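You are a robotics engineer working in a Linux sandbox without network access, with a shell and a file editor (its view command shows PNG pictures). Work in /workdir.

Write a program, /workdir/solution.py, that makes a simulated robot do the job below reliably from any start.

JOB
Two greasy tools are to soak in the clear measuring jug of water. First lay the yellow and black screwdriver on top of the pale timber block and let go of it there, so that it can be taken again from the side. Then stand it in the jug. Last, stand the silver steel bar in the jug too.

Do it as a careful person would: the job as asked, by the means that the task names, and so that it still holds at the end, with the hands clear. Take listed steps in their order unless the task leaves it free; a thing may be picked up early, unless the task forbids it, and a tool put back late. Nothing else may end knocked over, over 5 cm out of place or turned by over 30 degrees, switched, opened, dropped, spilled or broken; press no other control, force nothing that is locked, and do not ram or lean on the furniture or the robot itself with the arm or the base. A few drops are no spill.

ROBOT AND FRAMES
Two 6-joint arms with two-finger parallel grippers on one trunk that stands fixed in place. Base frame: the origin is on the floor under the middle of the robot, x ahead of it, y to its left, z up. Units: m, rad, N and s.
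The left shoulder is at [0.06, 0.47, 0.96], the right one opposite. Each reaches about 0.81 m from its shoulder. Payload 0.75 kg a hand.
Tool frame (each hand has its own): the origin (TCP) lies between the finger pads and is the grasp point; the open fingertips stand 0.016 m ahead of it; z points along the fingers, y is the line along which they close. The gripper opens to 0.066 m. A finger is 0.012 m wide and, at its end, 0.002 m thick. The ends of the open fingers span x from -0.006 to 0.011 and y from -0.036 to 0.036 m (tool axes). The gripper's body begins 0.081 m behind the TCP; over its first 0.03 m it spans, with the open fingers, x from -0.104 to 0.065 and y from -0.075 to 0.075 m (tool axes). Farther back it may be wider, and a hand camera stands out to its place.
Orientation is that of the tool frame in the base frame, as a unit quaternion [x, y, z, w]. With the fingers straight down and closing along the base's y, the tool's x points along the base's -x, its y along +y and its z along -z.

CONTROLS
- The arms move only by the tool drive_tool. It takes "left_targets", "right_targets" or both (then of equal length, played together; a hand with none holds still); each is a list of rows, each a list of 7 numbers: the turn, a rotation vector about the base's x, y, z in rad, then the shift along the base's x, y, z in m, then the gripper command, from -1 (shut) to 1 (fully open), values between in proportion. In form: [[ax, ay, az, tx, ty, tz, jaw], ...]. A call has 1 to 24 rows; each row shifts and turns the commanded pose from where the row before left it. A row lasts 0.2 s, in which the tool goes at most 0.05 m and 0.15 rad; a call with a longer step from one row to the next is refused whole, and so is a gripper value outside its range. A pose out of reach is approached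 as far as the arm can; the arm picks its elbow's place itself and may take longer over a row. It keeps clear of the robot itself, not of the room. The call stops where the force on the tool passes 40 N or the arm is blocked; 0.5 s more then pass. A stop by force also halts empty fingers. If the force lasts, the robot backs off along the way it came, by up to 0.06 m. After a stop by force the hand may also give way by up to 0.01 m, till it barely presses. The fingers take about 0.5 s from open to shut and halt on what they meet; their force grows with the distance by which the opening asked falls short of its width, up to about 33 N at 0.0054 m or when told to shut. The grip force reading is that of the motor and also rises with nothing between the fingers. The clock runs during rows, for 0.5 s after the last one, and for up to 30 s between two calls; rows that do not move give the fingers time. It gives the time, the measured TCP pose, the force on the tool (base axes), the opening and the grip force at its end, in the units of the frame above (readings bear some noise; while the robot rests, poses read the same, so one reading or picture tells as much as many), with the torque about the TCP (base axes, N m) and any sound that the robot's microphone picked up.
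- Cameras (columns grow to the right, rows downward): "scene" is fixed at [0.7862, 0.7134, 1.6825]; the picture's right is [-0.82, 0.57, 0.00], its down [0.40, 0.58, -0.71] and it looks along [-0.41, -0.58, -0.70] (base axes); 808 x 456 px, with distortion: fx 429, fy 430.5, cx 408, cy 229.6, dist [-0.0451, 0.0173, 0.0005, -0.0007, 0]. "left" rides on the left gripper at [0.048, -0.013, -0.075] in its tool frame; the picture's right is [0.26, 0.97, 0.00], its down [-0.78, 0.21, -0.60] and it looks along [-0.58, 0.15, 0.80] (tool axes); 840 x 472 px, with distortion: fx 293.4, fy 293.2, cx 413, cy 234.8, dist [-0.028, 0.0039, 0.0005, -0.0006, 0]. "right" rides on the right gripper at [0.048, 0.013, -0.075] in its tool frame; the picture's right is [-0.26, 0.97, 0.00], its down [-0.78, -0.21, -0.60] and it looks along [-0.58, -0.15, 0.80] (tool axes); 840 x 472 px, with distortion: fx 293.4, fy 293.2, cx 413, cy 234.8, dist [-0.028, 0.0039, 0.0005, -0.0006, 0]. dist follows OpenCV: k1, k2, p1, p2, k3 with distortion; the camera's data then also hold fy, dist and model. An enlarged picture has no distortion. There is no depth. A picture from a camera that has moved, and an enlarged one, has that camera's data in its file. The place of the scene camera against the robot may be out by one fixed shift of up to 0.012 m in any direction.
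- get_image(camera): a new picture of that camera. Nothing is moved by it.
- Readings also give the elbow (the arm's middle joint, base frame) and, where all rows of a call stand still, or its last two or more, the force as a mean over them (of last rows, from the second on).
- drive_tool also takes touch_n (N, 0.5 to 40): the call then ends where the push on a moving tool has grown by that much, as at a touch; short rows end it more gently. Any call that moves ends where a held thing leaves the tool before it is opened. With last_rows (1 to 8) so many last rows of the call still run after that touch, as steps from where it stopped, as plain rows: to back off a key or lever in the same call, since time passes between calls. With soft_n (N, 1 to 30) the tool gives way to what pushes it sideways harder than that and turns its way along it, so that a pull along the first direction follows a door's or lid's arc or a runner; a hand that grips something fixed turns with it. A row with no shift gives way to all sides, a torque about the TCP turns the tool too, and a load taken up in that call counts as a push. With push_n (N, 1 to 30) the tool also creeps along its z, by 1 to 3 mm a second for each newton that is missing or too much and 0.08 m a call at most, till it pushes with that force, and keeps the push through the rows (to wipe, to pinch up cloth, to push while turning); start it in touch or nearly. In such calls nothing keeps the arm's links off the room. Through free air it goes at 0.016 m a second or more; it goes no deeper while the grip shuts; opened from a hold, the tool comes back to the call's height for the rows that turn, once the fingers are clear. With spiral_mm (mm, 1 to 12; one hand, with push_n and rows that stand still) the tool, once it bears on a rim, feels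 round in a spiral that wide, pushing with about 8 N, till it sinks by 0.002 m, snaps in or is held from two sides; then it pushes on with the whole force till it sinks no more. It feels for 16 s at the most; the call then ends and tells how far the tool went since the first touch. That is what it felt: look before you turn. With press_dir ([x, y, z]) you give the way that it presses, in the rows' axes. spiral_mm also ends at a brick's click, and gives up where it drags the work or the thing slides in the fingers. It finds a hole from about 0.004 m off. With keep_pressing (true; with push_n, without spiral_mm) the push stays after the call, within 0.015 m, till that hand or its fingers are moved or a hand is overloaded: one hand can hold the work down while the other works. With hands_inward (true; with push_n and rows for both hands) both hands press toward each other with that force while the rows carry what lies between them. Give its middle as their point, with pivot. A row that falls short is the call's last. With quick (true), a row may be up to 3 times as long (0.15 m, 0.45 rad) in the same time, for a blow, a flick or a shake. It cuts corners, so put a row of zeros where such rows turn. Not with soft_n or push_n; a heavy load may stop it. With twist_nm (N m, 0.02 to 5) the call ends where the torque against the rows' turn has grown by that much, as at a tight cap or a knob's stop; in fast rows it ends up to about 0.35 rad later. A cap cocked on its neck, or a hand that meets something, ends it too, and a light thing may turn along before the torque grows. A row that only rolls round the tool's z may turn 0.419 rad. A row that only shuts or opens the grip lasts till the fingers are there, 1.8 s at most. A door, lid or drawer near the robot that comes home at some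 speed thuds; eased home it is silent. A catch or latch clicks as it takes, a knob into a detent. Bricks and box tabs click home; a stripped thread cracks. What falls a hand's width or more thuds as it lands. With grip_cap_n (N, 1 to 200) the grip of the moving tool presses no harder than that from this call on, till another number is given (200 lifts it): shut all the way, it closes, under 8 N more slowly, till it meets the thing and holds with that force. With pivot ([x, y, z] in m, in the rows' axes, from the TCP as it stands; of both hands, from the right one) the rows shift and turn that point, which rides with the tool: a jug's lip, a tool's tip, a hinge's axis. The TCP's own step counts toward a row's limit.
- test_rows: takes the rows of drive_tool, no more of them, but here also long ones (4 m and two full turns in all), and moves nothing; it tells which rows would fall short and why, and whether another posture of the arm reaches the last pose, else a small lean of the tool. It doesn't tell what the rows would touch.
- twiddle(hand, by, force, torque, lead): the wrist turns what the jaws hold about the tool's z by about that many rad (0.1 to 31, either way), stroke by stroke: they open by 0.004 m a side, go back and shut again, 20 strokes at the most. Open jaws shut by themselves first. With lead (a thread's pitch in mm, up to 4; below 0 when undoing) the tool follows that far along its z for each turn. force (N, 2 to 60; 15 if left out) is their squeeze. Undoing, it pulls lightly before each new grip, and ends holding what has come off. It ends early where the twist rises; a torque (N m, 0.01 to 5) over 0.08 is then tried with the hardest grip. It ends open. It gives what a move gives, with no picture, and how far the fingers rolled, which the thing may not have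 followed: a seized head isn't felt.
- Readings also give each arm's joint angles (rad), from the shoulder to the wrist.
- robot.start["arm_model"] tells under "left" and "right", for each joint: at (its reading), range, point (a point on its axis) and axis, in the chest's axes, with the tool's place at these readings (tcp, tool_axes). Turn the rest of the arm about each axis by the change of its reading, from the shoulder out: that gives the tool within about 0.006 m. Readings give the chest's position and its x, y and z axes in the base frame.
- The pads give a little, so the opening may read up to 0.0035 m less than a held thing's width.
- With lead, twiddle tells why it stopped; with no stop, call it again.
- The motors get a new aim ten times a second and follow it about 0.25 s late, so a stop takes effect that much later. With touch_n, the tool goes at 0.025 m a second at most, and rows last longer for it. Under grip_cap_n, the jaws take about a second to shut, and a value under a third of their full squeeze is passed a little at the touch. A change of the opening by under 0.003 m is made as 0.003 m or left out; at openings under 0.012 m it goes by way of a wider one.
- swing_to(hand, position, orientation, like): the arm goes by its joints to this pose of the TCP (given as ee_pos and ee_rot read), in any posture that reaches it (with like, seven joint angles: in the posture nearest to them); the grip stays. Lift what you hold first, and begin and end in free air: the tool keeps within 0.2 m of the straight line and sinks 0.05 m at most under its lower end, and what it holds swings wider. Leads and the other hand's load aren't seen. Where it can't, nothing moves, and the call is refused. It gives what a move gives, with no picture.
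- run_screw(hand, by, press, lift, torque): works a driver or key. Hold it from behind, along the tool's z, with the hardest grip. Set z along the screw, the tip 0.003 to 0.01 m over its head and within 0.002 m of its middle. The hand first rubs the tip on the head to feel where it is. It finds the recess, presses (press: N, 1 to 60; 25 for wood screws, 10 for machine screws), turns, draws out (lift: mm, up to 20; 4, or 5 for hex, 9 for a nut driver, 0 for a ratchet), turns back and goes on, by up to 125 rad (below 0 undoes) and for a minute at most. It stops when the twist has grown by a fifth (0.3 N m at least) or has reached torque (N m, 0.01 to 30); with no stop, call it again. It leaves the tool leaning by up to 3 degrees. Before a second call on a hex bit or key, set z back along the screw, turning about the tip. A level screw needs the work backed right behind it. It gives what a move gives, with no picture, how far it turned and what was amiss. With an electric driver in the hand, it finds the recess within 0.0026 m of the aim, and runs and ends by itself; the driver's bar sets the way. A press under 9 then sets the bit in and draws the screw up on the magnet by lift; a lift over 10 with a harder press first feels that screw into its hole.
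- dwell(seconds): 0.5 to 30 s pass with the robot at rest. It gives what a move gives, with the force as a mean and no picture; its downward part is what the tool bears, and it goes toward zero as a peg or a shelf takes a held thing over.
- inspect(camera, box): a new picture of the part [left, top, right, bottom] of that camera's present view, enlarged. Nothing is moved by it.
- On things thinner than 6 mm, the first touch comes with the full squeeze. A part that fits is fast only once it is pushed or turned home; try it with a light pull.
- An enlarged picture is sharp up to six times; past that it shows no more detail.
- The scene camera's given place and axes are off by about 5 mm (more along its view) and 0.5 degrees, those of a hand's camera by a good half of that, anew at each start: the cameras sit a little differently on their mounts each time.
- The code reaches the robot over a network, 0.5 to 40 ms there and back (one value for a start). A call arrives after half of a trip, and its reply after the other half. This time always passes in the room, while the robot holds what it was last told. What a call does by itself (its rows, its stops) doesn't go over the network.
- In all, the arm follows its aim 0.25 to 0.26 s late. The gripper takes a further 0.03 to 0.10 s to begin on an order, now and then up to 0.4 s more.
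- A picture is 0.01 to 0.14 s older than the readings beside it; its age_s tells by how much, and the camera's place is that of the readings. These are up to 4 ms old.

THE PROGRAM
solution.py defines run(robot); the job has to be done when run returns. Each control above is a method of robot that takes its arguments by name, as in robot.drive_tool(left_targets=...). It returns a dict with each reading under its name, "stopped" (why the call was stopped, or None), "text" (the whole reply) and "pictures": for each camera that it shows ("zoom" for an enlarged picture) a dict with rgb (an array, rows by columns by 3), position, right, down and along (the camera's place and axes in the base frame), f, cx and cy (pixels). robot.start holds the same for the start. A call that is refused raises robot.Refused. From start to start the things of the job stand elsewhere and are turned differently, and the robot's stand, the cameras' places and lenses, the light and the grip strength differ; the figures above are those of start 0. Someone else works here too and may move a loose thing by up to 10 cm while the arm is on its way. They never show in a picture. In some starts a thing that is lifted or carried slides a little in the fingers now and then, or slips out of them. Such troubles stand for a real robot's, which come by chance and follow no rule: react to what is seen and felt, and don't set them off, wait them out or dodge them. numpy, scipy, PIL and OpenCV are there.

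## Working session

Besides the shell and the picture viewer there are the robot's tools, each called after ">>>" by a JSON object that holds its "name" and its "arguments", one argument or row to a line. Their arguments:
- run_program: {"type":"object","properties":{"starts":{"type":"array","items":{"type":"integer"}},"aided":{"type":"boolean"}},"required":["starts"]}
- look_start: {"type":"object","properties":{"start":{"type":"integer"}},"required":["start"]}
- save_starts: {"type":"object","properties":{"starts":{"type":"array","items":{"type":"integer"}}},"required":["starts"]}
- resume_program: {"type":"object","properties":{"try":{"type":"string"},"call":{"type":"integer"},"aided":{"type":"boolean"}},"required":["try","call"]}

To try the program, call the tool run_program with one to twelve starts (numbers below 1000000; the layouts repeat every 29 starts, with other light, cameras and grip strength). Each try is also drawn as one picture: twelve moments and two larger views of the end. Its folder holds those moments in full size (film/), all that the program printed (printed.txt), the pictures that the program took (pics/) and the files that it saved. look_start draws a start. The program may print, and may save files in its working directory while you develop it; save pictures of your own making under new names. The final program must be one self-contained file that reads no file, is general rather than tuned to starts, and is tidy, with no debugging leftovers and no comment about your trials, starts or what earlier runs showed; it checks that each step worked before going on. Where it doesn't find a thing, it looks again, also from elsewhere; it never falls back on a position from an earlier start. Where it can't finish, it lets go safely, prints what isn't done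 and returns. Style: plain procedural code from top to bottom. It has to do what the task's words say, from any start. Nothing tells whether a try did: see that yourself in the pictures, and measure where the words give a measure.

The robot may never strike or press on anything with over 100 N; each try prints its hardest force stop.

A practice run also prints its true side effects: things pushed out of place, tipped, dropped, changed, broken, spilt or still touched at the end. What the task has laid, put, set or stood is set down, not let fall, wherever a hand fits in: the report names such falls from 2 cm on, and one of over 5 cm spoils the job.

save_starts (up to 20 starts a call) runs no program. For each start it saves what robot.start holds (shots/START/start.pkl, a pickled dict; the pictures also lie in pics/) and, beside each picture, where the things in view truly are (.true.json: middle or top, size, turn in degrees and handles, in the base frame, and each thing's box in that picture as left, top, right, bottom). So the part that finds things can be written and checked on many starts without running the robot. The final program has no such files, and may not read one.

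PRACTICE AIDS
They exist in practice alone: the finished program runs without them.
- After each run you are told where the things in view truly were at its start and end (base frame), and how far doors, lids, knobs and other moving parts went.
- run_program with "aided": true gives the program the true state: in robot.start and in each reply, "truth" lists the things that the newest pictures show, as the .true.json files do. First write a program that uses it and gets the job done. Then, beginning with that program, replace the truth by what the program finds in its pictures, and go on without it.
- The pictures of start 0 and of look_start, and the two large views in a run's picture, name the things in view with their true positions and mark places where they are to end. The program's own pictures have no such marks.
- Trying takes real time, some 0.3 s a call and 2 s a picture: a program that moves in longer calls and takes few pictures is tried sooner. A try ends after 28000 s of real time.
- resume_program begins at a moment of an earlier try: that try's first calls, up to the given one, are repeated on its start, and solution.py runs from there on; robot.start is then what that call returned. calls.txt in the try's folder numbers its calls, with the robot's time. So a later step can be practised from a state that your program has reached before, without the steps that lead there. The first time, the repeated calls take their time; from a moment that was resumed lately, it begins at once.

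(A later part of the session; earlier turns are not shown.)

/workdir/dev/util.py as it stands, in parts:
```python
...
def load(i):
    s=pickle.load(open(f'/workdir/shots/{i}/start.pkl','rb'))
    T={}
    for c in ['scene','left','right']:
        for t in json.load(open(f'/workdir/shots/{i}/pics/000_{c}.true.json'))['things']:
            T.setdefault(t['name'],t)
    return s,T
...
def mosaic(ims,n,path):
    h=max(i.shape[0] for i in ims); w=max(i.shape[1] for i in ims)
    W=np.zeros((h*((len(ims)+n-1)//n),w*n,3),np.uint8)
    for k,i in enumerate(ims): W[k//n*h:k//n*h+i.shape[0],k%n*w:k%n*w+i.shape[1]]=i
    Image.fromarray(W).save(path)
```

View /workdir/pics/a.png

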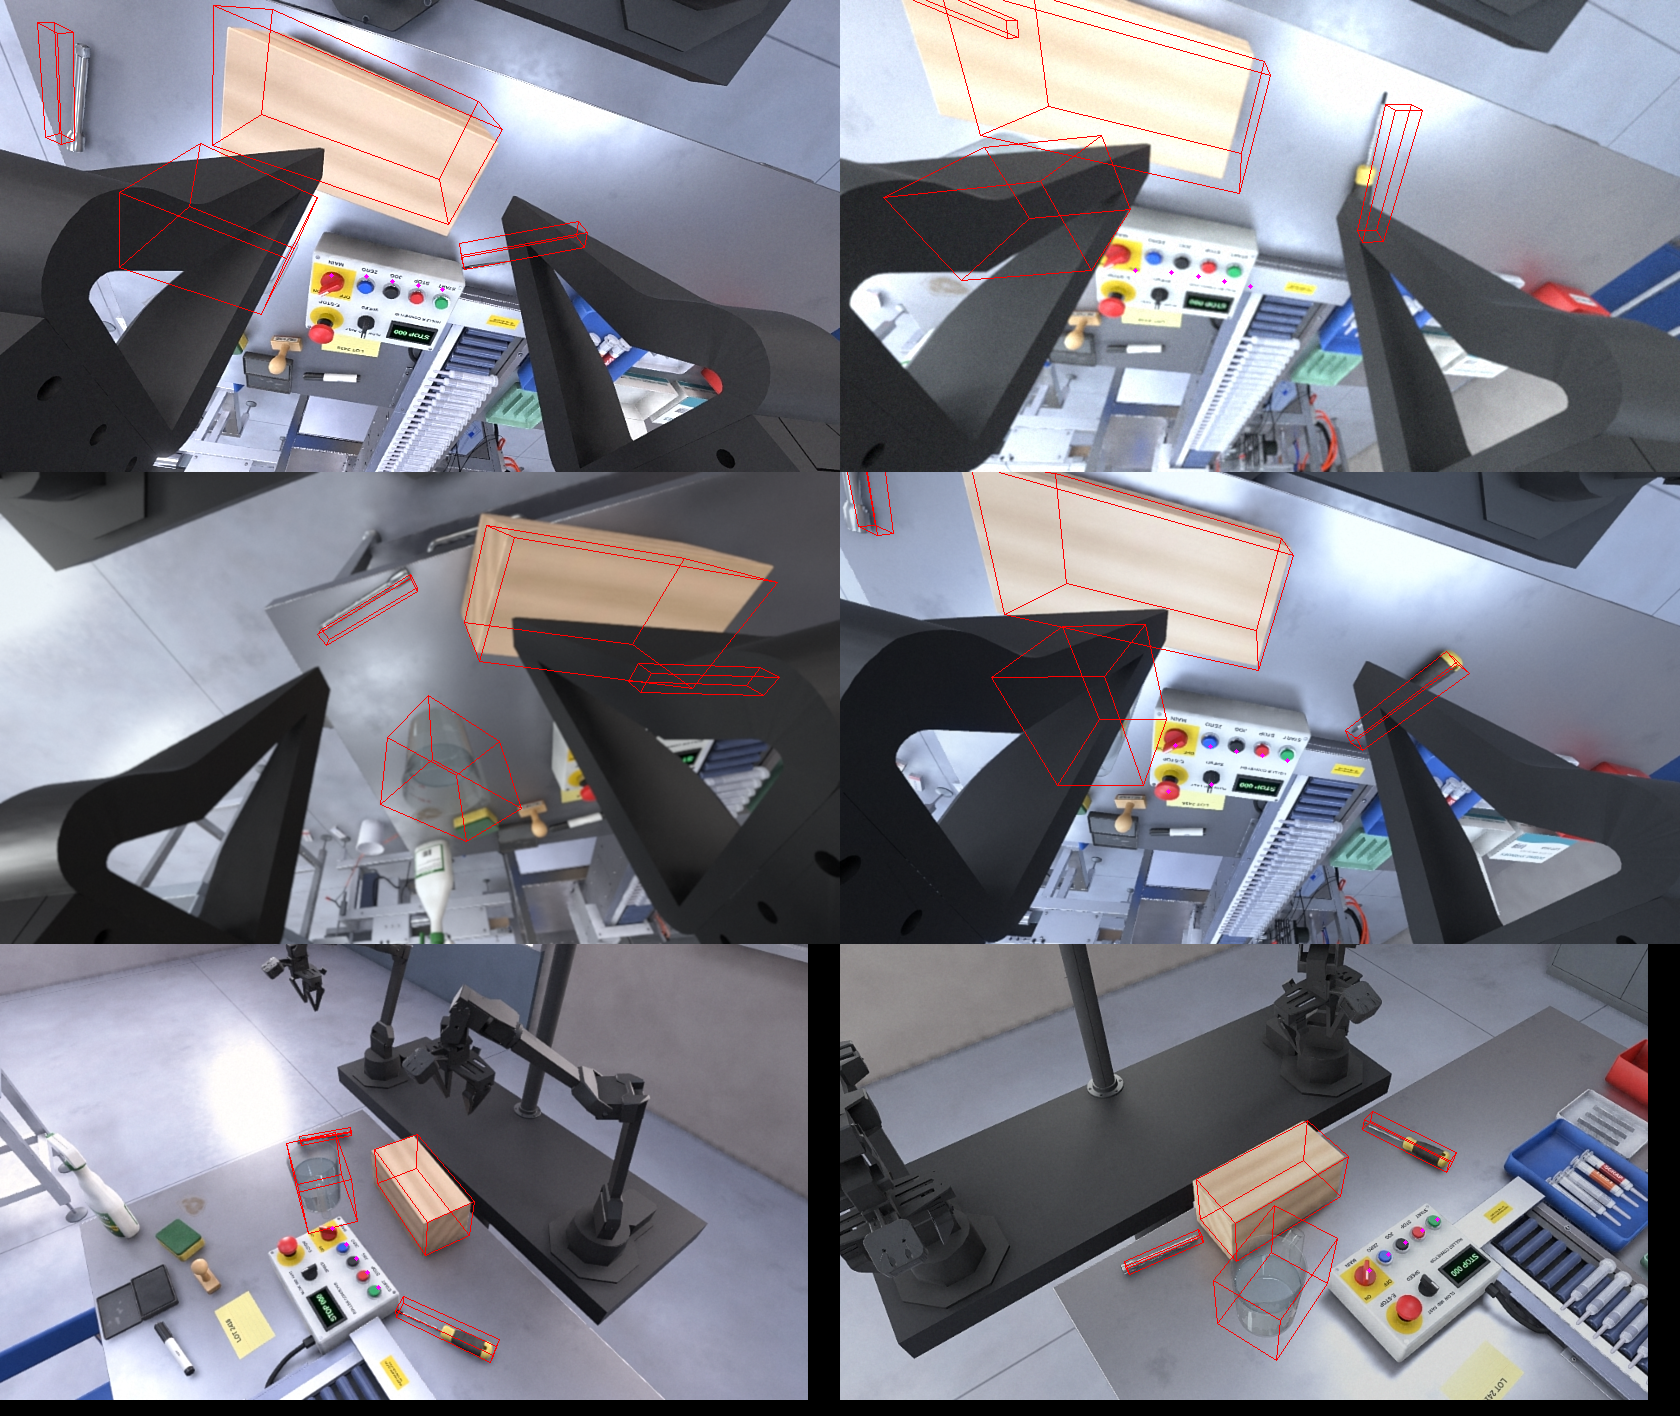

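```bash
cd /workdir/dev; python3 -c "
from util import *
L=np.array([.06,.47]);R=np.array([.06,-.47])
for i in range(40):
    s,T=load(i)
    def f(n,S):
        if n not in T: return 'none'
        t=T[n];c=np.array(t['centre'][:2]);d=c-S
        return '(%.3f %6.3f y%4d r%.2f az%4d)'%(c[0],c[1],t['yaw'],np.hypot(*d),np.degrees(np.arctan2(d[1],d[0])))
    b=np.array(T['small pale timber block']['centre'][:2])
    print('%2d'%i,'S',f('cross screwdriver',L),'B',f('small pale timber block',R),'rL%.2f'%np.hypot(*(b-L)),'J',f('measuring jug',R),'bar',f('extension bar',R),T['measuring jug']['foot_top_z'][0])
ims=[load(i)[0]['pictures']['scene']['rgb'] for i in range(18,30)]
mosaic([cv2.resize(i,None,fx=.7,fy=.7,interpolation=cv2.INTER_AREA) for i in ims],3,'../pics/a.png')
"
```

```text
 0 S (0.505  0.441 y -62 r0.45 az  -3) B (0.353  0.150 y -97 r0.69 az  64) rL0.43 J (0.540 -0.005 y  74 r0.67 az  44) bar (0.423 -0.230 y 161 r0.44 az  33) 0.86
 1 S (0.380  0.422 y-164 r0.32 az  -8) B (0.340  0.080 y -90 r0.62 az  63) rL0.48 J (0.508 -0.045 y 110 r0.62 az  43) bar (0.308 -0.148 y  82 r0.41 az  52) 0.86
 2 S (0.351  0.388 y  71 r0.30 az -15) B (0.319  0.128 y 156 r0.65 az  66) rL0.43 J (0.569 -0.155 y-116 r0.60 az  31) bar (0.268 -0.247 y  62 r0.30 az  46) 0.86
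 3 S (0.558  0.274 y-106 r0.54 az -21) B (0.373  0.068 y  68 r0.62 az  59) rL0.51 J (0.596 -0.147 y  38 r0.63 az  31) bar (0.328 -0.202 y -75 r0.38 az  44) 0.86
 4 S (0.494  0.426 y-125 r0.44 az  -5) B (0.313  0.047 y 100 r0.58 az  63) rL0.49 J (0.538 -0.048 y  58 r0.64 az  41) bar (0.482 -0.189 y-179 r0.51 az  33) 0.86
 5 S (0.420  0.439 y -24 r0.36 az  -4) B (0.301  0.043 y -90 r0.57 az  64) rL0.49 J (0.492 -0.018 y  15 r0.63 az  46) bar (0.276 -0.277 y 164 r0.29 az  41) 0.86
 6 S (0.368  0.228 y-171 r0.39 az -38) B (0.331  0.075 y   5 r0.61 az  63) rL0.48 J (0.581 -0.203 y  81 r0.59 az  27) bar (0.302 -0.283 y 127 r0.31 az  37) 0.86
 7 S (0.426  0.346 y 112 r0.39 az -18) B (0.302  0.102 y   6 r0.62 az  67) rL0.44 J (0.407 -0.137 y -59 r0.48 az  43) bar (0.308 -0.294 y  -6 r0.30 az  35) 0.86
 8 S (0.524  0.447 y -59 r0.46 az  -2) B (0.297  0.105 y  92 r0.62 az  67) rL0.44 J (0.531 -0.017 y -72 r0.65 az  43) bar (0.307 -0.150 y 126 r0.40 az  52) 0.86
 9 S (0.330  0.314 y  73 r0.31 az -30) B (0.263 -0.022 y -93 r0.49 az  65) rL0.53 J (0.441 -0.048 y  92 r0.57 az  47) bar (0.414 -0.328 y -53 r0.38 az  21) 0.86
10 S (0.515  0.320 y -92 r0.48 az -18) B (0.338  0.052 y  95 r0.59 az  61) rL0.50 J (0.564 -0.127 y   6 r0.61 az  34) bar (0.541 -0.265 y  21 r0.52 az  23) 0.86
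11 S (0.370  0.417 y-113 r0.31 az  -9) B (0.310  0.194 y -21 r0.71 az  69) rL0.37 J (0.495 -0.029 y-155 r0.62 az  45) bar (0.350 -0.254 y -27 r0.36 az  36) 0.86
12 S (0.349  0.323 y 139 r0.32 az -26) B (0.341  0.027 y-116 r0.57 az  60) rL0.52 J (0.551 -0.038 y  69 r0.65 az  41) bar (0.407 -0.244 y-160 r0.41 az  33) 0.86
13 S (0.269  0.242 y  85 r0.31 az -47) B (0.332 -0.013 y -98 r0.53 az  59) rL0.55 J (0.557 -0.115 y -98 r0.61 az  35) bar (0.280 -0.246 y 142 r0.31 az  45) 0.86
14 S (0.391  0.403 y -65 r0.34 az -11) B (0.355  0.101 y-176 r0.64 az  62) rL0.47 J (0.583 -0.095 y  29 r0.64 az  35) bar (0.327 -0.217 y-153 r0.37 az  43) 0.86
15 S (0.271  0.434 y 140 r0.21 az  -9) B (0.307  0.200 y 169 r0.71 az  69) rL0.37 J (0.434  0.007 y -19 r0.61 az  51) bar (0.265 -0.118 y-168 r0.41 az  59) 0.86
16 S (0.243  0.448 y -98 r0.18 az  -6) B (0.334  0.088 y-103 r0.62 az  63) rL0.47 J (0.538 -0.027 y -53 r0.65 az  42) bar (0.360 -0.272 y -67 r0.36 az  33) 0.86
17 S (0.433  0.217 y -43 r0.45 az -34) B (0.356 -0.028 y -73 r0.53 az  56) rL0.58 J (0.656 -0.118 y  52 r0.69 az  30) bar (0.392 -0.293 y  12 r0.38 az  28) 0.86
18 S (0.484  0.278 y 155 r0.47 az -24) B (0.439  0.005 y   2 r0.61 az  51) rL0.60 J (0.688 -0.129 y 125 r0.71 az  28) bar (0.477 -0.288 y  14 r0.45 az  23) 0.86
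19 S (0.460  0.407 y  98 r0.40 az  -8) B (0.321  0.047 y -95 r0.58 az  63) rL0.50 J (0.619 -0.084 y -11 r0.68 az  34) bar (0.388 -0.181 y-164 r0.44 az  41) 0.86
20 S (0.337  0.388 y  28 r0.29 az -16) B (0.395  0.063 y 175 r0.63 az  57) rL0.53 J (0.535 -0.129 y 136 r0.58 az  35) bar (0.280 -0.275 y-101 r0.29 az  41) 0.86
21 S (0.321  0.347 y 175 r0.29 az -25) B (0.318  0.072 y  88 r0.60 az  64) rL0.47 J (0.596 -0.178 y -33 r0.61 az  28) bar (0.270 -0.285 y -47 r0.28 az  41) 0.86
22 S (0.414  0.396 y  79 r0.36 az -11) B (0.346  0.089 y  72 r0.63 az  62) rL0.48 J (0.569 -0.042 y -18 r0.67 az  40) bar (0.297 -0.241 y-122 r0.33 az  44) 0.86
23 S (0.302  0.414 y-146 r0.25 az -13) B (0.302 -0.030 y  96 r0.50 az  61) rL0.56 J (0.580 -0.052 y -69 r0.67 az  38) bar (0.302 -0.204 y  12 r0.36 az  47) 0.86
24 S (0.381  0.330 y  -5 r0.35 az -23) B (0.343  0.135 y 101 r0.67 az  64) rL0.44 J (0.589 -0.036 y-156 r0.68 az  39) bar (0.465 -0.256 y   4 r0.46 az  27) 0.86
25 S (0.418  0.389 y  48 r0.37 az -12) B (0.358  0.105 y-124 r0.65 az  62) rL0.47 J (0.602 -0.009 y  67 r0.71 az  40) bar (0.400 -0.251 y-158 r0.40 az  32) 0.86
26 S (0.398  0.412 y 162 r0.34 az  -9) B (0.335  0.209 y  34 r0.73 az  67) rL0.38 J (0.538 -0.170 y -71 r0.56 az  32) bar (0.331 -0.248 y-143 r0.35 az  39) 0.86
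27 S (0.454  0.338 y -60 r0.42 az -18) B (0.405 -0.036 y 100 r0.55 az  51) rL0.61 J (0.691 -0.133 y-144 r0.72 az  28) bar (0.394 -0.319 y-110 r0.37 az  24) 0.86
28 S (0.409  0.321 y  40 r0.38 az -23) B (0.340  0.142 y   2 r0.67 az  65) rL0.43 J (0.559 -0.112 y -53 r0.61 az  35) bar (0.331 -0.176 y 145 r0.40 az  47) 0.86
29 S (0.505  0.441 y -62 r0.45 az  -3) B (0.353  0.150 y -97 r0.69 az  64) rL0.43 J (0.540 -0.005 y  74 r0.67 az  44) bar (0.423 -0.230 y 161 r0.44 az  33) 0.86
30 S (0.380  0.422 y-164 r0.32 az  -8) B (0.340  0.080 y -90 r0.62 az  63) rL0.48 J (0.508 -0.045 y 110 r0.62 az  43) bar (0.308 -0.148 y  82 r0.41 az  52) 0.86
31 S (0.351  0.388 y  71 r0.30 az -15) B (0.319  0.128 y 156 r0.65 az  66) rL0.43 J (0.569 -0.155 y-116 r0.60 az  31) bar (0.268 -0.247 y  62 r0.30 az  46) 0.86
32 S (0.558  0.274 y-106 r0.54 az -21) B (0.373  0.068 y  68 r0.62 az  59) rL0.51 J (0.597 -0.147 y  38 r0.63 az  31) bar (0.328 -0.202 y -75 r0.38 az  44) 0.86
33 S (0.494  0.426 y-125 r0.44 az  -5) B (0.313  0.047 y 100 r0.58 az  63) rL0.49 J (0.538 -0.048 y  58 r0.64 az  41) bar (0.482 -0.189 y-179 r0.51 az  33) 0.86
34 S (0.420  0.439 y -24 r0.36 az  -4) B (0.301  0.043 y -90 r0.57 az  64) rL0.49 J (0.492 -0.018 y  15 r0.63 az  46) bar (0.276 -0.277 y 164 r0.29 az  41) 0.86
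35 S (0.368  0.228 y-171 r0.39 az -38) B (0.331  0.075 y   5 r0.61 az  63) rL0.48 J (0.581 -0.203 y  81 r0.59 az  27) bar (0.302 -0.283 y 127 r0.31 az  37) 0.86
36 S (0.426  0.346 y 112 r0.39 az -18) B (0.302  0.102 y   6 r0.62 az  67) rL0.44 J (0.406 -0.137 y -59 r0.48 az  43) bar (0.308 -0.294 y  -6 r0.30 az  35) 0.86
37 S (0.524  0.447 y -59 r0.46 az  -2) B (0.297  0.105 y  92 r0.62 az  67) rL0.44 J (0.531 -0.017 y -72 r0.65 az  43) bar (0.307 -0.150 y 126 r0.40 az  52) 0.86
38 S (0.330  0.314 y  73 r0.31 az -30) B (0.263 -0.022 y -93 r0.49 az  65) rL0.53 J (0.441 -0.048 y  92 r0.57 az  47) bar (0.414 -0.328 y -53 r0.38 az  21) 0.86
39 S (0.515  0.320 y -92 r0.48 az -18) B (0.338  0.052 y  95 r0.59 az  61) rL0.50 J (0.564 -0.128 y   6 r0.61 az  34) bar (0.541 -0.265 y  21 r0.52 az  23) 0.86
```

View /workdir/pics/a.png

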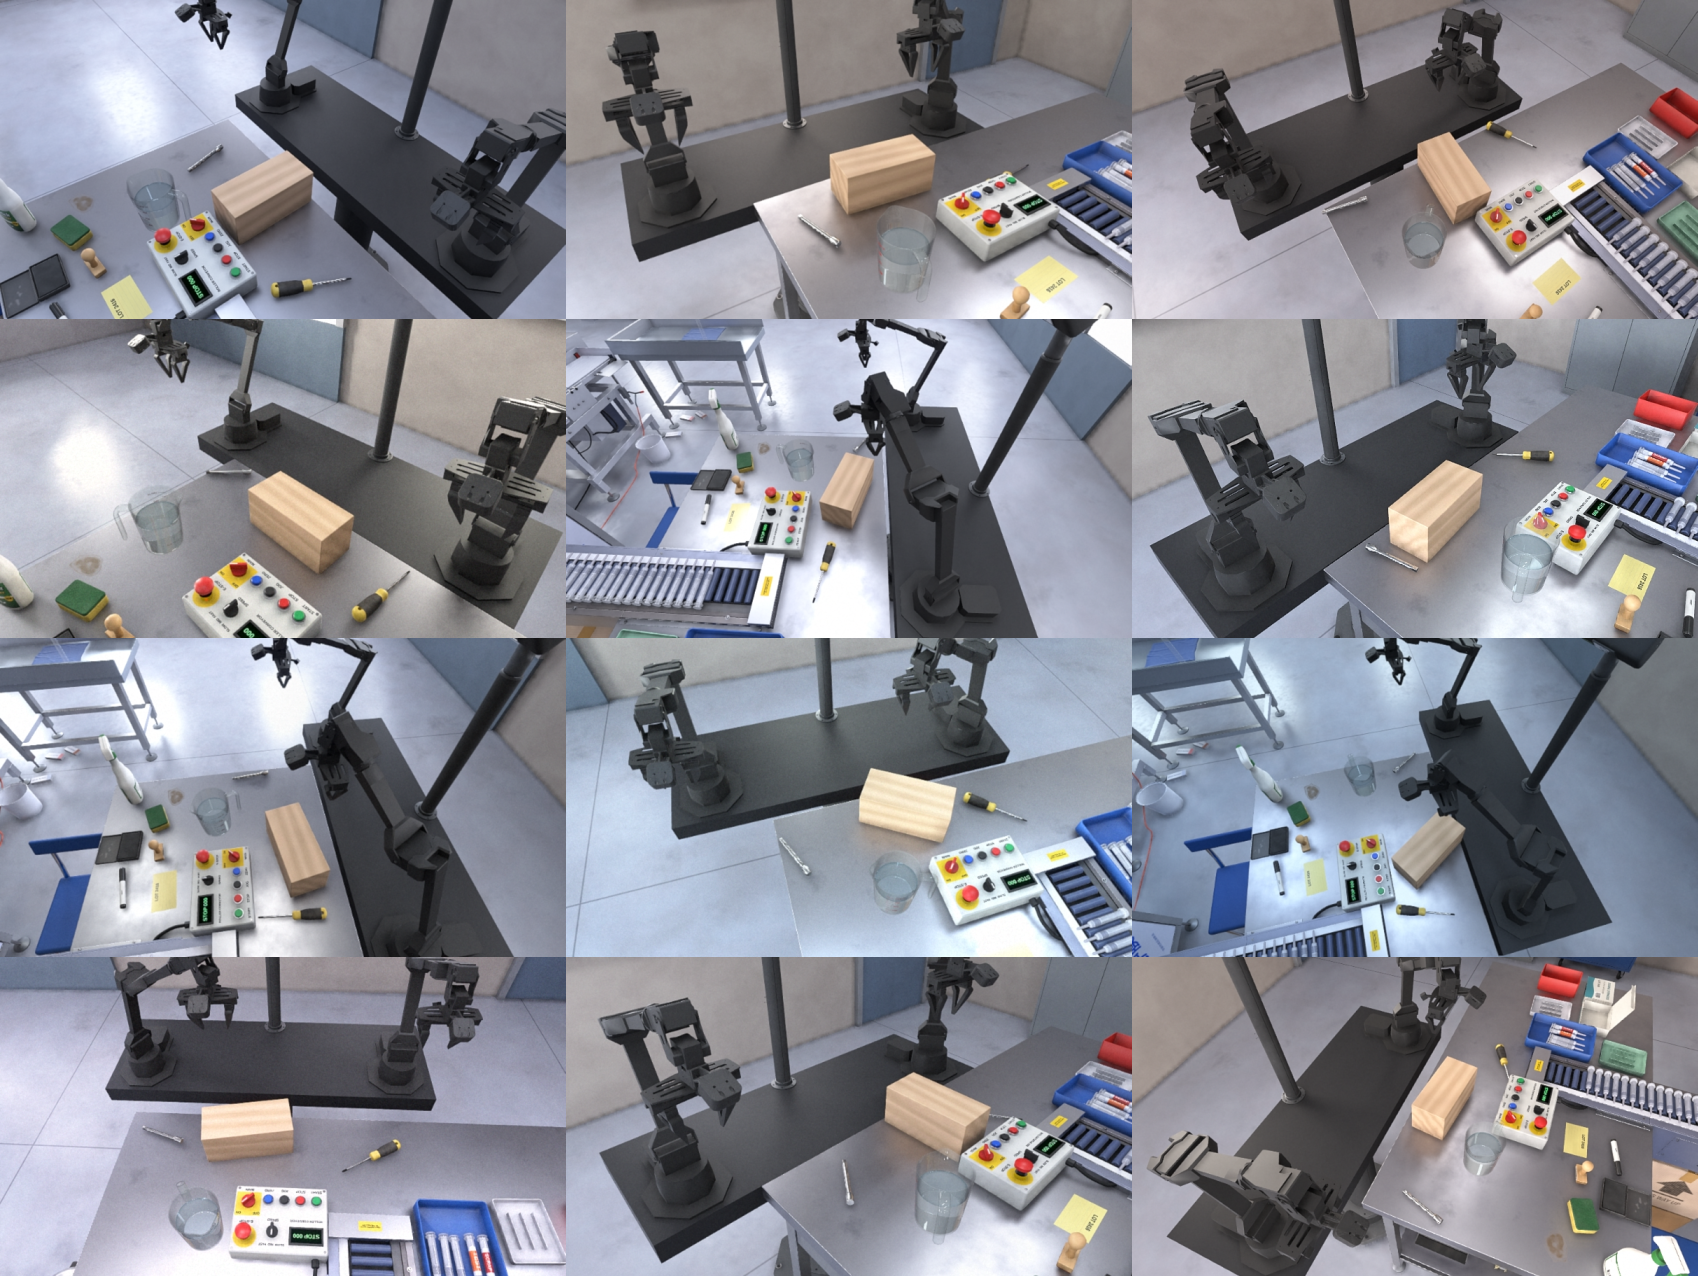

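```bash
cd /workdir; cat > solution.py <<'E'
import numpy as np, pickle, time
from scipy.spatial.transform import Rotation as Rot
LOG=[]
def rec(tag,r):
    LOG.append((tag,r))
    print(tag,r.get('clock'),r.get('stopped'),list(r.get('pictures',{})),r.get('left_ee_pos'),r.get('left_ee_rot'),r.get('left_ft_force'),r.get('left_opening'),r.get('left_gripper_force'))
    return r
def down(yaw):
    x=np.array([np.cos(yaw),np.sin(yaw),0]); z=np.array([0,0,-1.]); return np.stack([x,np.cross(z,x),z],1)
def run(robot):
    s=robot.start
    print(type(s['truth']), str(s['truth'])[:600])
    rec('start',s)
    for n,b in [('sd',[385,355,505,425]),('jug',[235,190,395,280]),('bar',[255,155,390,231])]:
        r=rec('zoom_'+n,robot.inspect(camera='scene',box=b))
    print({k:(v.shape if k=='rgb' else v) for k,v in r['pictures']['zoom'].items()}); print(r['text']); print(list(r))
    cmd=[np.array(s['left_ee_pos']),Rot.from_quat(s['left_ee_rot'])]
    def go(p,R,jaw,tag,step=.03,**k):
        R=Rot.from_matrix(R); d=np.array(p)-cmd[0]; a=(R*cmd[1].inv()).as_rotvec()
        n=max(1,int(np.ceil(max(np.linalg.norm(d)/step,np.linalg.norm(a)/.14))))
        r=robot.drive_tool(left_targets=[[*(a/n),*(d/n),jaw]]*n,**k)
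        cmd[0]=np.array(p);cmd[1]=R
        print('  want',np.round(p,4),'err',np.round(np.array(r['left_ee_pos'])-p,4),np.round(np.degrees((Rot.from_quat(r['left_ee_rot'])*R.inv()).as_rotvec()),2))
        return rec(tag,r)
    R=down(np.radians(118))
    r=go([.478,.491,1.15],R,1,'over'); print(r['text']); print(list(r))
    r=rec('img',robot.get_image(camera='left')); print(r['text']); print(list(r))
    go([.478,.491,1.15],R,1,'still')
    go([.478,.491,1.15],R,1,'still')
    go([.478,.491,1.0],R,1,'over2')
    rec('img',robot.get_image(camera='left'))
    go([.478,.491,.93],R,1,'over3')
    rec('img',robot.get_image(camera='left'))
    go([.478,.491,.89],R,1,'over4')
    rec('img',robot.get_image(camera='left'))
    go([.478,.491,.89],R,-1,'shut')
    rec('img',robot.get_image(camera='left'))
    go([.478,.491,1.1],R,-1,'lift')
    rec('img',robot.get_image(camera='left'))
    print(robot.test_rows(left_targets=[[0,0,0,.1,0,0,-1],[0,0,0,.3,0,0,-1]]))
    for p,yaw,pitch in [([.4,.3,1.15],118,0),([.4,.3,1.15],180,0),([.4,.3,1.15],240,0),([.4,.3,1.15],180,0),([.4,.3,1.15],90,0),([.4,.3,1.15],20,0),([.4,.3,1.15],150,0),([.45,.25,1.2],150,45),([.5,.22,1.25],150,90),([.65,.13,1.2],150,90),([.35,.15,1.1],90,0)]:
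        R=Rot.from_rotvec(np.radians(-pitch)*np.array([.5,.866,0])).as_matrix()@down(np.radians(yaw))
        go(p,R,-1,'pose')
        rec('img',robot.get_image(camera='left'))
    pickle.dump(LOG,open('log.pkl','wb'))
E
```

```text
(no output)
```

>>> {"name": "run_program", "arguments": {
  "starts": [0],
  "aided": true
}}

```text
start 0: the program ran to its end; ended at 39 s after 40 calls; force stops 0; side effects: screwdriver is still touched; picture: runs/003_start0/film.png
truly, at the start (base frame, m): cross screwdriver middle [0.505, 0.441, 0.875], turned -62.0 degrees; small pale timber block middle [0.353, 0.15, 0.92], turned -97.0 degrees; measuring jug middle [0.54, -0.005, 0.932], turned 74.0 degrees; extension bar middle [0.423, -0.23, 0.869], turned 161.0 degrees; counter zero button middle [0.582, 0.194, 0.929], slid to -0.0 (shut 0.0, open 0.004); jog button middle [0.582, 0.236, 0.929], slid to -0.0 (shut 0.0, open 0.004); line main switch middle [0.588, 0.142, 0.932], turned to 90.0 degrees (shut 0.0, open 90.0); conveyor stop button middle [0.582, 0.278, 0.929], slid to -0.0 (shut 0.0, open 0.004); conveyor start button middle [0.582, 0.32, 0.929], slid to -0.0 (shut 0.0, open 0.004)
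truly, at the end (base frame, m): cross screwdriver middle [0.343, 0.103, 1.073], turned -89.0 degrees; small pale timber block middle [0.353, 0.15, 0.92], turned -97.0 degrees; measuring jug middle [0.54, -0.005, 0.932], turned 74.0 degrees; extension bar middle [0.423, -0.23, 0.869], turned 161.0 degrees; counter zero button middle [0.582, 0.194, 0.929], slid to -0.0 (shut 0.0, open 0.004); line main switch middle [0.588, 0.142, 0.932], turned to 90.0 degrees (shut 0.0, open 90.0); jog button middle [0.582, 0.236, 0.929], slid to -0.0 (shut 0.0, open 0.004); conveyor stop button middle [0.582, 0.278, 0.929], slid to -0.0 (shut 0.0, open 0.004); conveyor start button middle [0.582, 0.32, 0.929], slid to -0.0 (shut 0.0, open 0.004); speed dial middle [0.667, 0.21, 0.933], turned to 50.0 degrees (shut 0.0, open 100.0); conveyor emergency stop middle [0.68, 0.142, 0.951], slid to 0.0 (shut 0.0, open 0.008)
truly, parts that move: counter zero button slides from 0 (shut) to 4 (open) mm: -0 at the start, -0 to -0 on the way, -0 at the end; jog button slides from 0 (shut) to 4 (open) mm: -0 at the start, -0 to -0 on the way, -0 at the end; line main switch turns from 0 (shut) to 90 (open) degrees: 90 at the start, 90 to 90 on the way, 90 at the end; conveyor stop button slides from 0 (shut) to 4 (open) mm: -0 at the start, -0 to -0 on the way, -0 at the end; conveyor start button slides from 0 (shut) to 4 (open) mm: -0 at the start, -0 to -0 on the way, -0 at the end; syringe plunger slides from 0 (shut) to 66 (open) mm: -0 at the start, -0 to -0 on the way, -0 at the end; speed dial turns from 0 (shut) to 100 (open) degrees: 50 at the start, 50 to 50 on the way, 50 at the end; conveyor emergency stop slides from 0 (shut) to 8 (open) mm: 0 at the start, 0 to 0 on the way, 0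 at the end
'shut_open': [0.0, 0.066]}], 'pictures': {}}
  want [0.4  0.3  1.15] err [ 0.0036  0.003  -0.0052] [0.12 2.2  0.15]
pose 13.5 None [] [0.4036, 0.303, 1.1448] [0.514, 0.858, -0.009, -0.017] [-5.6, 3.3, -10.7] 0.0291 32.6
img None None ['left'] None None None None None
  want [0.4  0.3  1.15] err [ 0.0044 -0.0009 -0.0079] [ 0.23  1.26 -0.34]
pose 15.7 None [] [0.4044, 0.2991, 1.1421] [0.003, 1.0, 0.002, -0.011] [15.8, -7.5, 8.6] 0.0291 32.7
img None None ['left'] None None None None None
  want [0.4  0.3  1.15] err [ 0.0031  0.0006 -0.0077] [ 1.    1.24 -0.41]
pose 17.8 None [] [0.4031, 0.3006, 1.1423] [-0.497, 0.868, 0.013, -0.005] [-1.7, 2.0, -9.7] 0.0291 33.0
img None None ['left'] None None None None None
  want [0.4  0.3  1.15] err [ 0.0029 -0.0007 -0.0072] [0.46 1.15 0.23]
pose 20.0 None [] [0.4029, 0.2993, 1.1428] [-0.002, 1.0, 0.004, -0.01] [1.4, -0.1, -5.4] 0.0291 33.3
img None None ['left'] None None None None None
  want [0.4  0.3  1.15] err [ 0.      0.0009 -0.0001] [-0.16  1.78  0.49]
pose 22.9 None [] [0.4, 0.3009, 1.1499] [0.704, 0.71, -0.012, -0.01] [-13.5, 6.6, -13.4] 0.0291 32.9
img None None ['left'] None None None None None
  want [0.4  0.3  1.15] err [-0.0006  0.0021  0.0015] [0.83 1.89 0.51]
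pose 25.3 None [] [0.3994, 0.3021, 1.1515] [0.984, 0.178, -0.015, -0.01] [-4.6, 3.3, -2.0] 0.0291 32.5
img None None ['left'] None None None None None
  want [0.4  0.3  1.15] err [ 0.004  -0.0003 -0.007 ] [-0.09  1.45 -0.27]
pose 29.2 None [] [0.404, 0.2997, 1.143] [0.261, 0.965, -0.004, -0.012] [16.1, -6.9, 10.3] 0.0291 32.7
img None None ['left'] None None None None None
  want [0.45 0.25 1.2 ] err [ 0.004   0.     -0.0103] [ 0.52  1.83 -0.36]
pose 30.9 None [] [0.454, 0.25, 1.1897] [0.242, 0.898, -0.1, 0.354] [14.4, -6.8, 8.6] 0.0291 33.1
img None None ['left'] None None None None None
  want [0.5  0.22 1.25] err [-0.0038  0.0029 -0.0047] [ 2.27  3.16 -0.61]
pose 32.9 None [] [0.4962, 0.2229, 1.2453] [0.195, 0.704, -0.178, 0.659] [2.9, 0.0, 4.1] 0.0291 33.1
img None None ['left'] None None None None None
  want [0.65 0.13 1.2 ] err [-0.0046  0.0037 -0.0113] [ 1.63  3.25 -0.94]
pose 35.5 None [] [0.6454, 0.1337, 1.1887] [0.193, 0.703, -0.184, 0.659] [-19.0, 1.0, -1.5] 0.0291 32.5
img None None ['left'] None None None None None
  want [0.35 0.15 1.1 ] err [-0.0042  0.0044 -0.0016] [3.08 1.3  0.49]
pose 39.0 None [] [0.3458, 0.1544, 1.0984] [0.704, 0.71, 0.011, -0.027] [-13.0, 13.6, -12.3] 0.0291 32.5
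img None None ['left'] None None None None None
```

```bash
cd /workdir/runs/003_start0; ls . pics film; cut -c1-420 printed.txt | head -90; cat calls.txt | head -20 | cut -c1-200
```

```text
.:
calls.txt
film
film.png
log.pkl
pics
printed.txt
solution.py

film:
00_0s.png
01_6s.png
02_6s.png
03_11s.png
04_18s.png
05_18s.png
06_23s.png
07_23s.png
08_29s.png
09_36s.png
10_36s.png
11_39s.png

pics:
000_left.json
000_left.png
000_right.json
000_right.png
000_scene.json
000_scene.png
001_zoom.json
001_zoom.png
002_zoom.json
002_zoom.png
003_zoom.json
003_zoom.png
005_left.json
005_left.png
010_left.json
010_left.png
012_left.json
012_left.png
014_left.json
014_left.png
016_left.json
016_left.png
019_left.json
019_left.png
022_left.json
022_left.png
024_left.json
024_left.png
027_left.json
027_left.png
029_left.json
029_left.png
032_left.json
032_left.png
034_left.json
034_left.png
037_left.json
037_left.png
039_left.json
039_left.png
041_left.json
041_left.png
044_left.json
044_left.png
046_left.json
046_left.png
<class 'list'> [{'name': 'cross screwdriver', 'centre': [0.505, 0.441, 0.875], 'size': [0.204, 0.034, 0.031], 'yaw': -62.0, 'tilt': 0, 'foot_top_z': [0.86, 0.891], 'handles': [[0.478, 0.491, 0.875]]}, {'name': 'small pale timber block', 'centre': [0.353, 0.15, 0.92], 'size': [0.26, 0.12, 0.12], 'yaw': -97.0, 'tilt': 0, 'foot_top_z': [0.86, 0.98]}, {'name': 'measuring jug', 'centre': [0.54, -0.005, 0.932], 'size': [0.
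start 0.0 None ['scene', 'right', 'left'] [0.2983, 0.1921, 1.1924] [0.001, 1.0, 0.004, -0.003] [0.1, 0.9, -1.3] 0.0661 0.2
zoom_sd None None ['zoom'] None None None None None
zoom_jug None None ['zoom'] None None None None None
zoom_bar None None ['zoom'] None None None None None
{'position': array([0.7862, 0.7134, 1.6825]), 'right': array([-0.8185,  0.5746,  0.    ]), 'down': array([ 0.4043,  0.5759, -0.7105]), 'along': array([-0.4083, -0.5815, -0.7037]), 'f': 2548.6, 'cx': 914.6, 'cy': 445.7, 'age_s': 0.11, 'rgb': (455, 808, 3)}
5.94 times; it has an f, cx and cy of its own
['stopped', 'text', '5.94 times; it has an f, cx and cy of its own', 'truth', 'pictures']
  want [0.478 0.491 1.15 ] err [ 0.0008 -0.0001  0.0008] [-0.9   0.94  0.09]
over 3.0 None [] [0.4788, 0.4909, 1.1508] [0.514, 0.857, -0.011, -0.003] [-19.6, -1.2, -14.5] 0.0661 0.0
clock: 3.0
left_ee_pos: [0.4788, 0.4909, 1.1508]
left_ee_rot: [0.514, 0.857, -0.011, -0.003]
left_ft_force: [-19.6, -1.2, -14.5]
left_moment: [-0.03, -0.3, -0.01]
left_opening: 0.0661
left_gripper_force: 0.0
left_joint angles: [-0.056, 0.316, 0.0, 0.829, 0.016, 2.016, -1.133]
left_elbow: [0.2099, 0.4781, 1.2269]
right_ee_pos: [0.3008, -0.4699, 1.1583]
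right_ee_rot: [0.002, 1.0, 0.001, -0.003]
right_ft_force: [0.6, -0.1, 0.6]
right_moment: [-0.07, 0.05, -0.01]
right_opening: 0.0661
right_gripper_force: 0.1
right_joint angles: [0.0, -0.335, 0.0, 1.583, 0.002, 1.901, 0.002]
right_elbow: [0.0172, -0.4701, 1.263]
left joints allow a turn about the tool's z of: [1.92, -4.189]
chest position: [-0.0001, 0.0001, 0.96]
chest axes: [[1.0, 0.0, 0.0], [0.0, 1.0, 0.0], [0.0, 0.0, 1.0]]
['stopped', 'text', 'clock', 'left_ee_pos', 'left_ee_rot', 'left_ft_force', 'left_moment', 'left_opening', 'left_gripper_force', 'left_joint angles', 'left_elbow', 'right_ee_pos', 'right_ee_rot', 'right_ft_force', 'right_moment', 'right_opening', 'right_gripper_force', 'right_joint angles', 'right_elbow', "left joints allow a turn about the tool's z of", 'chest position', 'chest axes', 'truth', 'pictures']
img None None ['left'] None None None None None
taken
['stopped', 'text', 'taken', 'truth', 'pictures']
  want [0.478 0.491 1.15 ] err [0.0015 0.0002 0.001 ] [-0.96  0.85 -0.01]
still 3.8 None [] [0.4795, 0.4912, 1.151] [0.515, 0.857, -0.011, -0.002] [-21.2, -1.7, -15.3] 0.0661 0.1
  want [0.478 0.491 1.15 ] err [0.0016 0.0003 0.0011] [-0.96  0.85 -0.01]
still 4.5 None [] [0.4796, 0.4913, 1.1511] [0.515, 0.857, -0.011, -0.002] [-19.2, -2.2, -14.0] 0.0661 0.0
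  want [0.478 0.491 1.   ] err [-0.0017  0.0022 -0.0078] [-1.08  2.65  0.09]
over2 6.0 None [] [0.4763, 0.4932, 0.9922] [0.514, 0.857, -0.02, -0.015] [18.4, 1.0, 2.5] 0.0661 0.1
img None None ['left'] None None None None None
  want [0.478 0.491 0.93 ] err [-0.0033  0.0021  0.009 ] [-0.88  0.53  0.15]
over3 7.2 None [] [0.4747, 0.4931, 0.939] [0.514, 0.858, -0.009, 0.0] [0.5, 0.8, 5.9] 0.0661 0.1
img None None ['left'] None None None None None
  want [0.478 0.491 0.89 ] err [-0.0019  0.0024  0.0076] [-0.88  0.53 -0.01]
over4 8.1 None [] [0.4761, 0.4934, 0.8976] [0.515, 0.857, -0.009, 0.0] [2.2, 1.3, 5.9] 0.0661 0.0
img None None ['left'] None None None None None
  want [0.478 0.491 0.89 ] err [-0.0012  0.0022  0.0066] [-0.88  0.53 -0.1 ]
shut 9.2 None [] [0.4768, 0.4932, 0.8966] [0.516, 0.857, -0.009, 0.0] [-2.7, 0.7, 6.7] 0.0302 32.9
img None None ['left'] None None None None None
  want [0.478 0.491 1.1  ] err [-0.0018  0.0027 -0.0043] [-1.02  2.08 -0.16]
lift 11.4 None [] [0.4762, 0.4937, 1.0957] [0.516, 0.856, -0.017, -0.011] [-11.1, -0.9, -10.0] 0.0294 32.7
img None None ['left'] None None None None None
{'stopped': None, 'text': 'left hand would fall short: row 1, 2 (row 1: joint 5 at its end (1 is at the shoulder); short by 0.02 m and 0.0 rad; no clear posture reaches the last pose from here)', 'left hand would fall short': 'row 1, 2 (row 1: joint 5 at its end (1 is at the shoulder); short by 0.02 m and 0.0 rad; no clear posture reaches the last pose from here)', 'truth': [{'name': 'cross screwdriver', 'centre': [0
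  want [0.4  0.3  1.15] err [ 0.0036  0.003  -0.0052] [0.12 2.2  0.15]
pose 13.5 None [] [0.4036, 0.303, 1.1448] [0.514, 0.858, -0.009, -0.017] [-5.6, 3.3, -10.7] 0.0291 32.6
img None None ['left'] None None None None None
  want [0.4  0.3  1.15] err [ 0.0044 -0.0009 -0.0079] [ 0.23  1.26 -0.34]
pose 15.7 None [] [0.4044, 0.2991, 1.1421] [0.003, 1.0, 0.002, -0.011] [15.8, -7.5, 8.6] 0.0291 32.7
img None None ['left'] None None None None None
  want [0.4  0.3  1.15] err [ 0.0031  0.0006 -0.0077] [ 1.    1.24 -0.41]
pose 17.8 None [] [0.4031, 0.3006, 1.1423] [-0.497, 0.868, 0.013, -0.005] [-1.7, 2.0, -9.7] 0.0291 33.0
img None None ['left'] None None None None None
  want [0.4  0.3  1.15] err [ 0.0029 -0.0007 -0.0072] [0.46 1.15 0.23]
pose 20.0 None [] [0.4029, 0.2993, 1.1428] [-0.002, 1.0, 0.004, -0.01] [1.4, -0.1, -5.4] 0.0291 33.3
img None None ['left'] None None None None None
  want [0.4  0.3  1.15] err [ 0.      0.0009 -0.0001] [-0.16  1.78  0.49]
pose 22.9 None [] [0.4, 0.3009, 1.1499] [0.704, 0.71, -0.012, -0.01] [-13.5, 6.6, -13.4] 0.0291 32.9
img None None ['left'] None None None None None
  want [0.4  0.3  1.15] err [-0.0006  0.0021  0.0015] [0.83 1.89 0.51]
pose 25.3 None [] [0.3994, 0.3021, 1.1515] [0.984, 0.178, -0.015, -0.01] [-4.6, 3.3, -2.0] 0.0291 32.5
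img None None ['left'] None None None None None
  want [0.4  0.3  1.15] err [ 0.004  -0.0003 -0.007 ] [-0.09  1.45 -0.27]
pose 29.2 None [] [0.404, 0.2997, 1.143] [0.261, 0.965, -0.004, -0.012] [16.1, -6.9, 10.3] 0.0291 32.7
img None None ['left'] None None None None None
  want [0.45 0.25 1.2 ] err [ 0.004   0.     -0.0103] [ 0.52  1.83 -0.36]
pose 30.9 None [] [0.454, 0.25, 1.1897] [0.242, 0.898, -0.1, 0.354] [14.4, -6.8, 8.6] 0.0291 33.1
img None None ['left'] None None None None None
  want [0.5  0.22 1.25] err [-0.0038  0.0029 -0.0047] [ 2.27  3.16 -0.61]
pose 32.9 None [] [0.4962, 0.2229, 1.2453] [0.195, 0.704, -0.178, 0.659] [2.9, 0.0, 4.1] 0.0291 33.1
img None None ['left'] None None None None None
  want [0.65 0.13 1.2 ] err [-0.0046  0.0037 -0.0113] [ 1.63  3.25 -0.94]
pose 35.5 None [] [0.6454, 0.1337, 1.1887] [0.193, 0.703, -0.184, 0.659] [-19.0, 1.0, -1.5] 0.0291 32.5
img None None ['left'] None None None None None
  want [0.35 0.15 1.1 ] err [-0.0042  0.0044 -0.0016] [3.08 1.3  0.49]
pose 39.0 None [] [0.3458, 0.1544, 1.0984] [0.704, 0.71, 0.011, -0.027] [-13.0, 13.6, -12.3] 0.0291 32.5
img None None ['left'] None None None None None
1 0.1 s inspect
2 0.1 s inspect
3 0.1 s inspect
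4 3.0 s drive_tool
5 3.0 s get_image
6 3.8 s drive_tool
7 4.5 s drive_tool
8 6.0 s drive_tool
9 6.0 s get_image
10 7.2 s drive_tool
11 7.2 s get_image
12 8.1 s drive_tool
13 8.1 s get_image
14 9.2 s drive_tool
15 9.2 s get_image
16 11.4 s drive_tool
17 11.4 s get_image
18 11.4 s test_rows
19 13.5 s drive_tool
20 13.5 s get_image
```

```bash
cd /workdir/dev; python3 -c "
from util import *
from scipy.spatial.transform import Rotation as Rot
L=pickle.load(open('../runs/003_start0/log.pkl','rb'))
ims=[r['pictures']['zoom']['rgb'] for t,r in L if t.startswith('zoom')]+[r['pictures']['left']['rgb'] for t,r in L if t=='img'][:5]
mosaic(ims,2,'../pics/a.png')
for t,r in L:
    if 'left_ee_pos' in r:
        s=[x for x in r['truth'] if 'screwd' in x['name']][0]
        R=Rot.from_quat(r['left_ee_rot']).as_matrix(); p=np.array(r['left_ee_pos'])
        c=np.array(s['centre']);h=np.array(s['handles'][0]);d=(c-h)/np.linalg.norm(c-h)
        print(t,np.round((h-p)*1000),np.round(R.T@(h-p)*1000),np.round(R.T@d,2),s['yaw'],s['tilt'],r['left_joint angles'],r['left_moment'])
"
```

```text
start [ 180.  299. -317.] [-181.  297.  319.] [-0.48 -0.88 -0.01] -62.0 0 [0.862, 0.155, 0.0, 0.911, -0.002, 2.084, 0.86] [0.06, -0.03, 0.02]
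over [  -1.    0. -276.] [  2.   5. 276.] [-1.    0.    0.01] -62.0 0 [-0.056, 0.316, 0.0, 0.829, 0.016, 2.016, -1.133] [-0.03, -0.3, -0.01]
still [  -2.   -0. -276.] [  3.   4. 276.] [-1.    0.01  0.01] -62.0 0 [-0.058, 0.319, 0.0, 0.824, 0.016, 2.016, -1.134] [-0.02, -0.36, 0.01]
still [  -2.   -0. -276.] [  3.   4. 276.] [-1.    0.01  0.01] -62.0 0 [-0.058, 0.319, 0.0, 0.824, 0.016, 2.016, -1.134] [-0.03, -0.31, 0.02]
over2 [   2.   -2. -117.] [ -3.   6. 117.] [-1.    0.   -0.01] -62.0 0 [-0.063, 0.243, 0.0, 1.48, 0.016, 1.466, -1.147] [-0.13, 0.23, 0.06]
over3 [  3.  -2. -64.] [-3.  3. 64.] [-1.    0.    0.01] -62.0 0 [-0.063, 0.255, 0.0, 1.642, 0.016, 1.255, -1.148] [-0.05, 0.29, 0.05]
over4 [  2.  -2. -23.] [-3.  1. 23.] [-1.    0.01  0.01] -62.0 0 [-0.063, 0.312, 0.0, 1.707, 0.016, 1.134, -1.152] [-0.01, 0.3, 0.06]
shut [  0.  -3. -22.] [-3. -1. 22.] [-1.    0.03  0.01] -60.0 0 [-0.063, 0.312, 0.0, 1.709, 0.017, 1.131, -1.155] [-0.03, -0.3, -0.01]
lift [ -1.  -4. -23.] [-3. -2. 23.] [-1.    0.02 -0.  ] -61.0 4 [-0.065, 0.243, 0.0, 1.131, 0.016, 1.805, -1.147] [0.0, -0.3, 0.01]
pose [ -4.   0. -21.] [ 1. -2. 21.] [-1.    0.01  0.03] -62.0 5 [0.445, 0.155, 0.0, 1.084, 0.016, 1.936, -0.632] [0.0, -0.37, -0.02]
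pose [ -3.   1. -22.] [ 3.  1. 22.] [-0.99  0.01  0.1 ] 0.0 8 [0.457, 0.15, 0.0, 1.101, 0.007, 1.913, 0.454] [0.17, 0.35, -0.04]
pose [ -3.   1. -22.] [ 0.  3. 22.] [-0.99  0.01  0.13] 60.0 8 [0.463, 0.148, 0.0, 1.105, -0.007, 1.918, 1.499] [-0.28, -0.24, -0.05]
pose [ -3.   1. -22.] [ 2.  1. 22.] [-0.99  0.01  0.1 ] 0.0 8 [0.461, 0.147, 0.0, 1.103, 0.003, 1.915, 0.464] [-0.04, -0.37, 0.07]
pose [ -4.   0. -21.] [ 0. -3. 21.] [-1.    0.01  0.  ] -89.0 3 [0.454, 0.147, 0.0, 1.079, 0.017, 1.943, -1.103] [-0.16, -0.33, 0.02]
pose [ -3.   1. -22.] [-2. -1. 22.] [-1.    0.    0.01] -159.0 2 [0.457, 0.152, 0.0, 1.066, 0.003, 1.958, -2.327] [0.08, 0.24, 0.0]
pose [ -3.   0. -22.] [ 2. -1. 22.] [-1.    0.01  0.07] -30.0 7 [0.454, 0.152, 0.0, 1.096, 0.012, 1.916, -0.072] [0.09, 0.34, -0.05]
pose [ 14.  -5. -18.] [ 1.  3. 23.] [-1.    0.05  0.06] -25.0 38 [0.497, -0.119, 0.0, 1.452, 0.03, 1.058, -0.033] [0.26, 0.17, 0.02]
pose [27. -2. -0.] [-1. 12. 24.] [-0.99  0.09  0.07] -1.0 82 [0.503, -0.188, 0.0, 1.782, 0.611, 0.056, -0.621] [0.19, 0.22, -0.19]
pose [30.  2. -1.] [-1. 17. 24.] [-0.99  0.09  0.06] 3.0 82 [0.515, 0.417, 0.0, 1.182, 0.578, 0.045, -0.576] [-0.2, -0.27, 0.16]
pose [ -4.   5. -20.] [ 4. -3. 21.] [-1.    0.01  0.03] -89.0 6 [0.843, 0.298, 0.0, 1.042, -0.021, 1.859, -0.726] [-0.23, -0.14, 0.01]
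```

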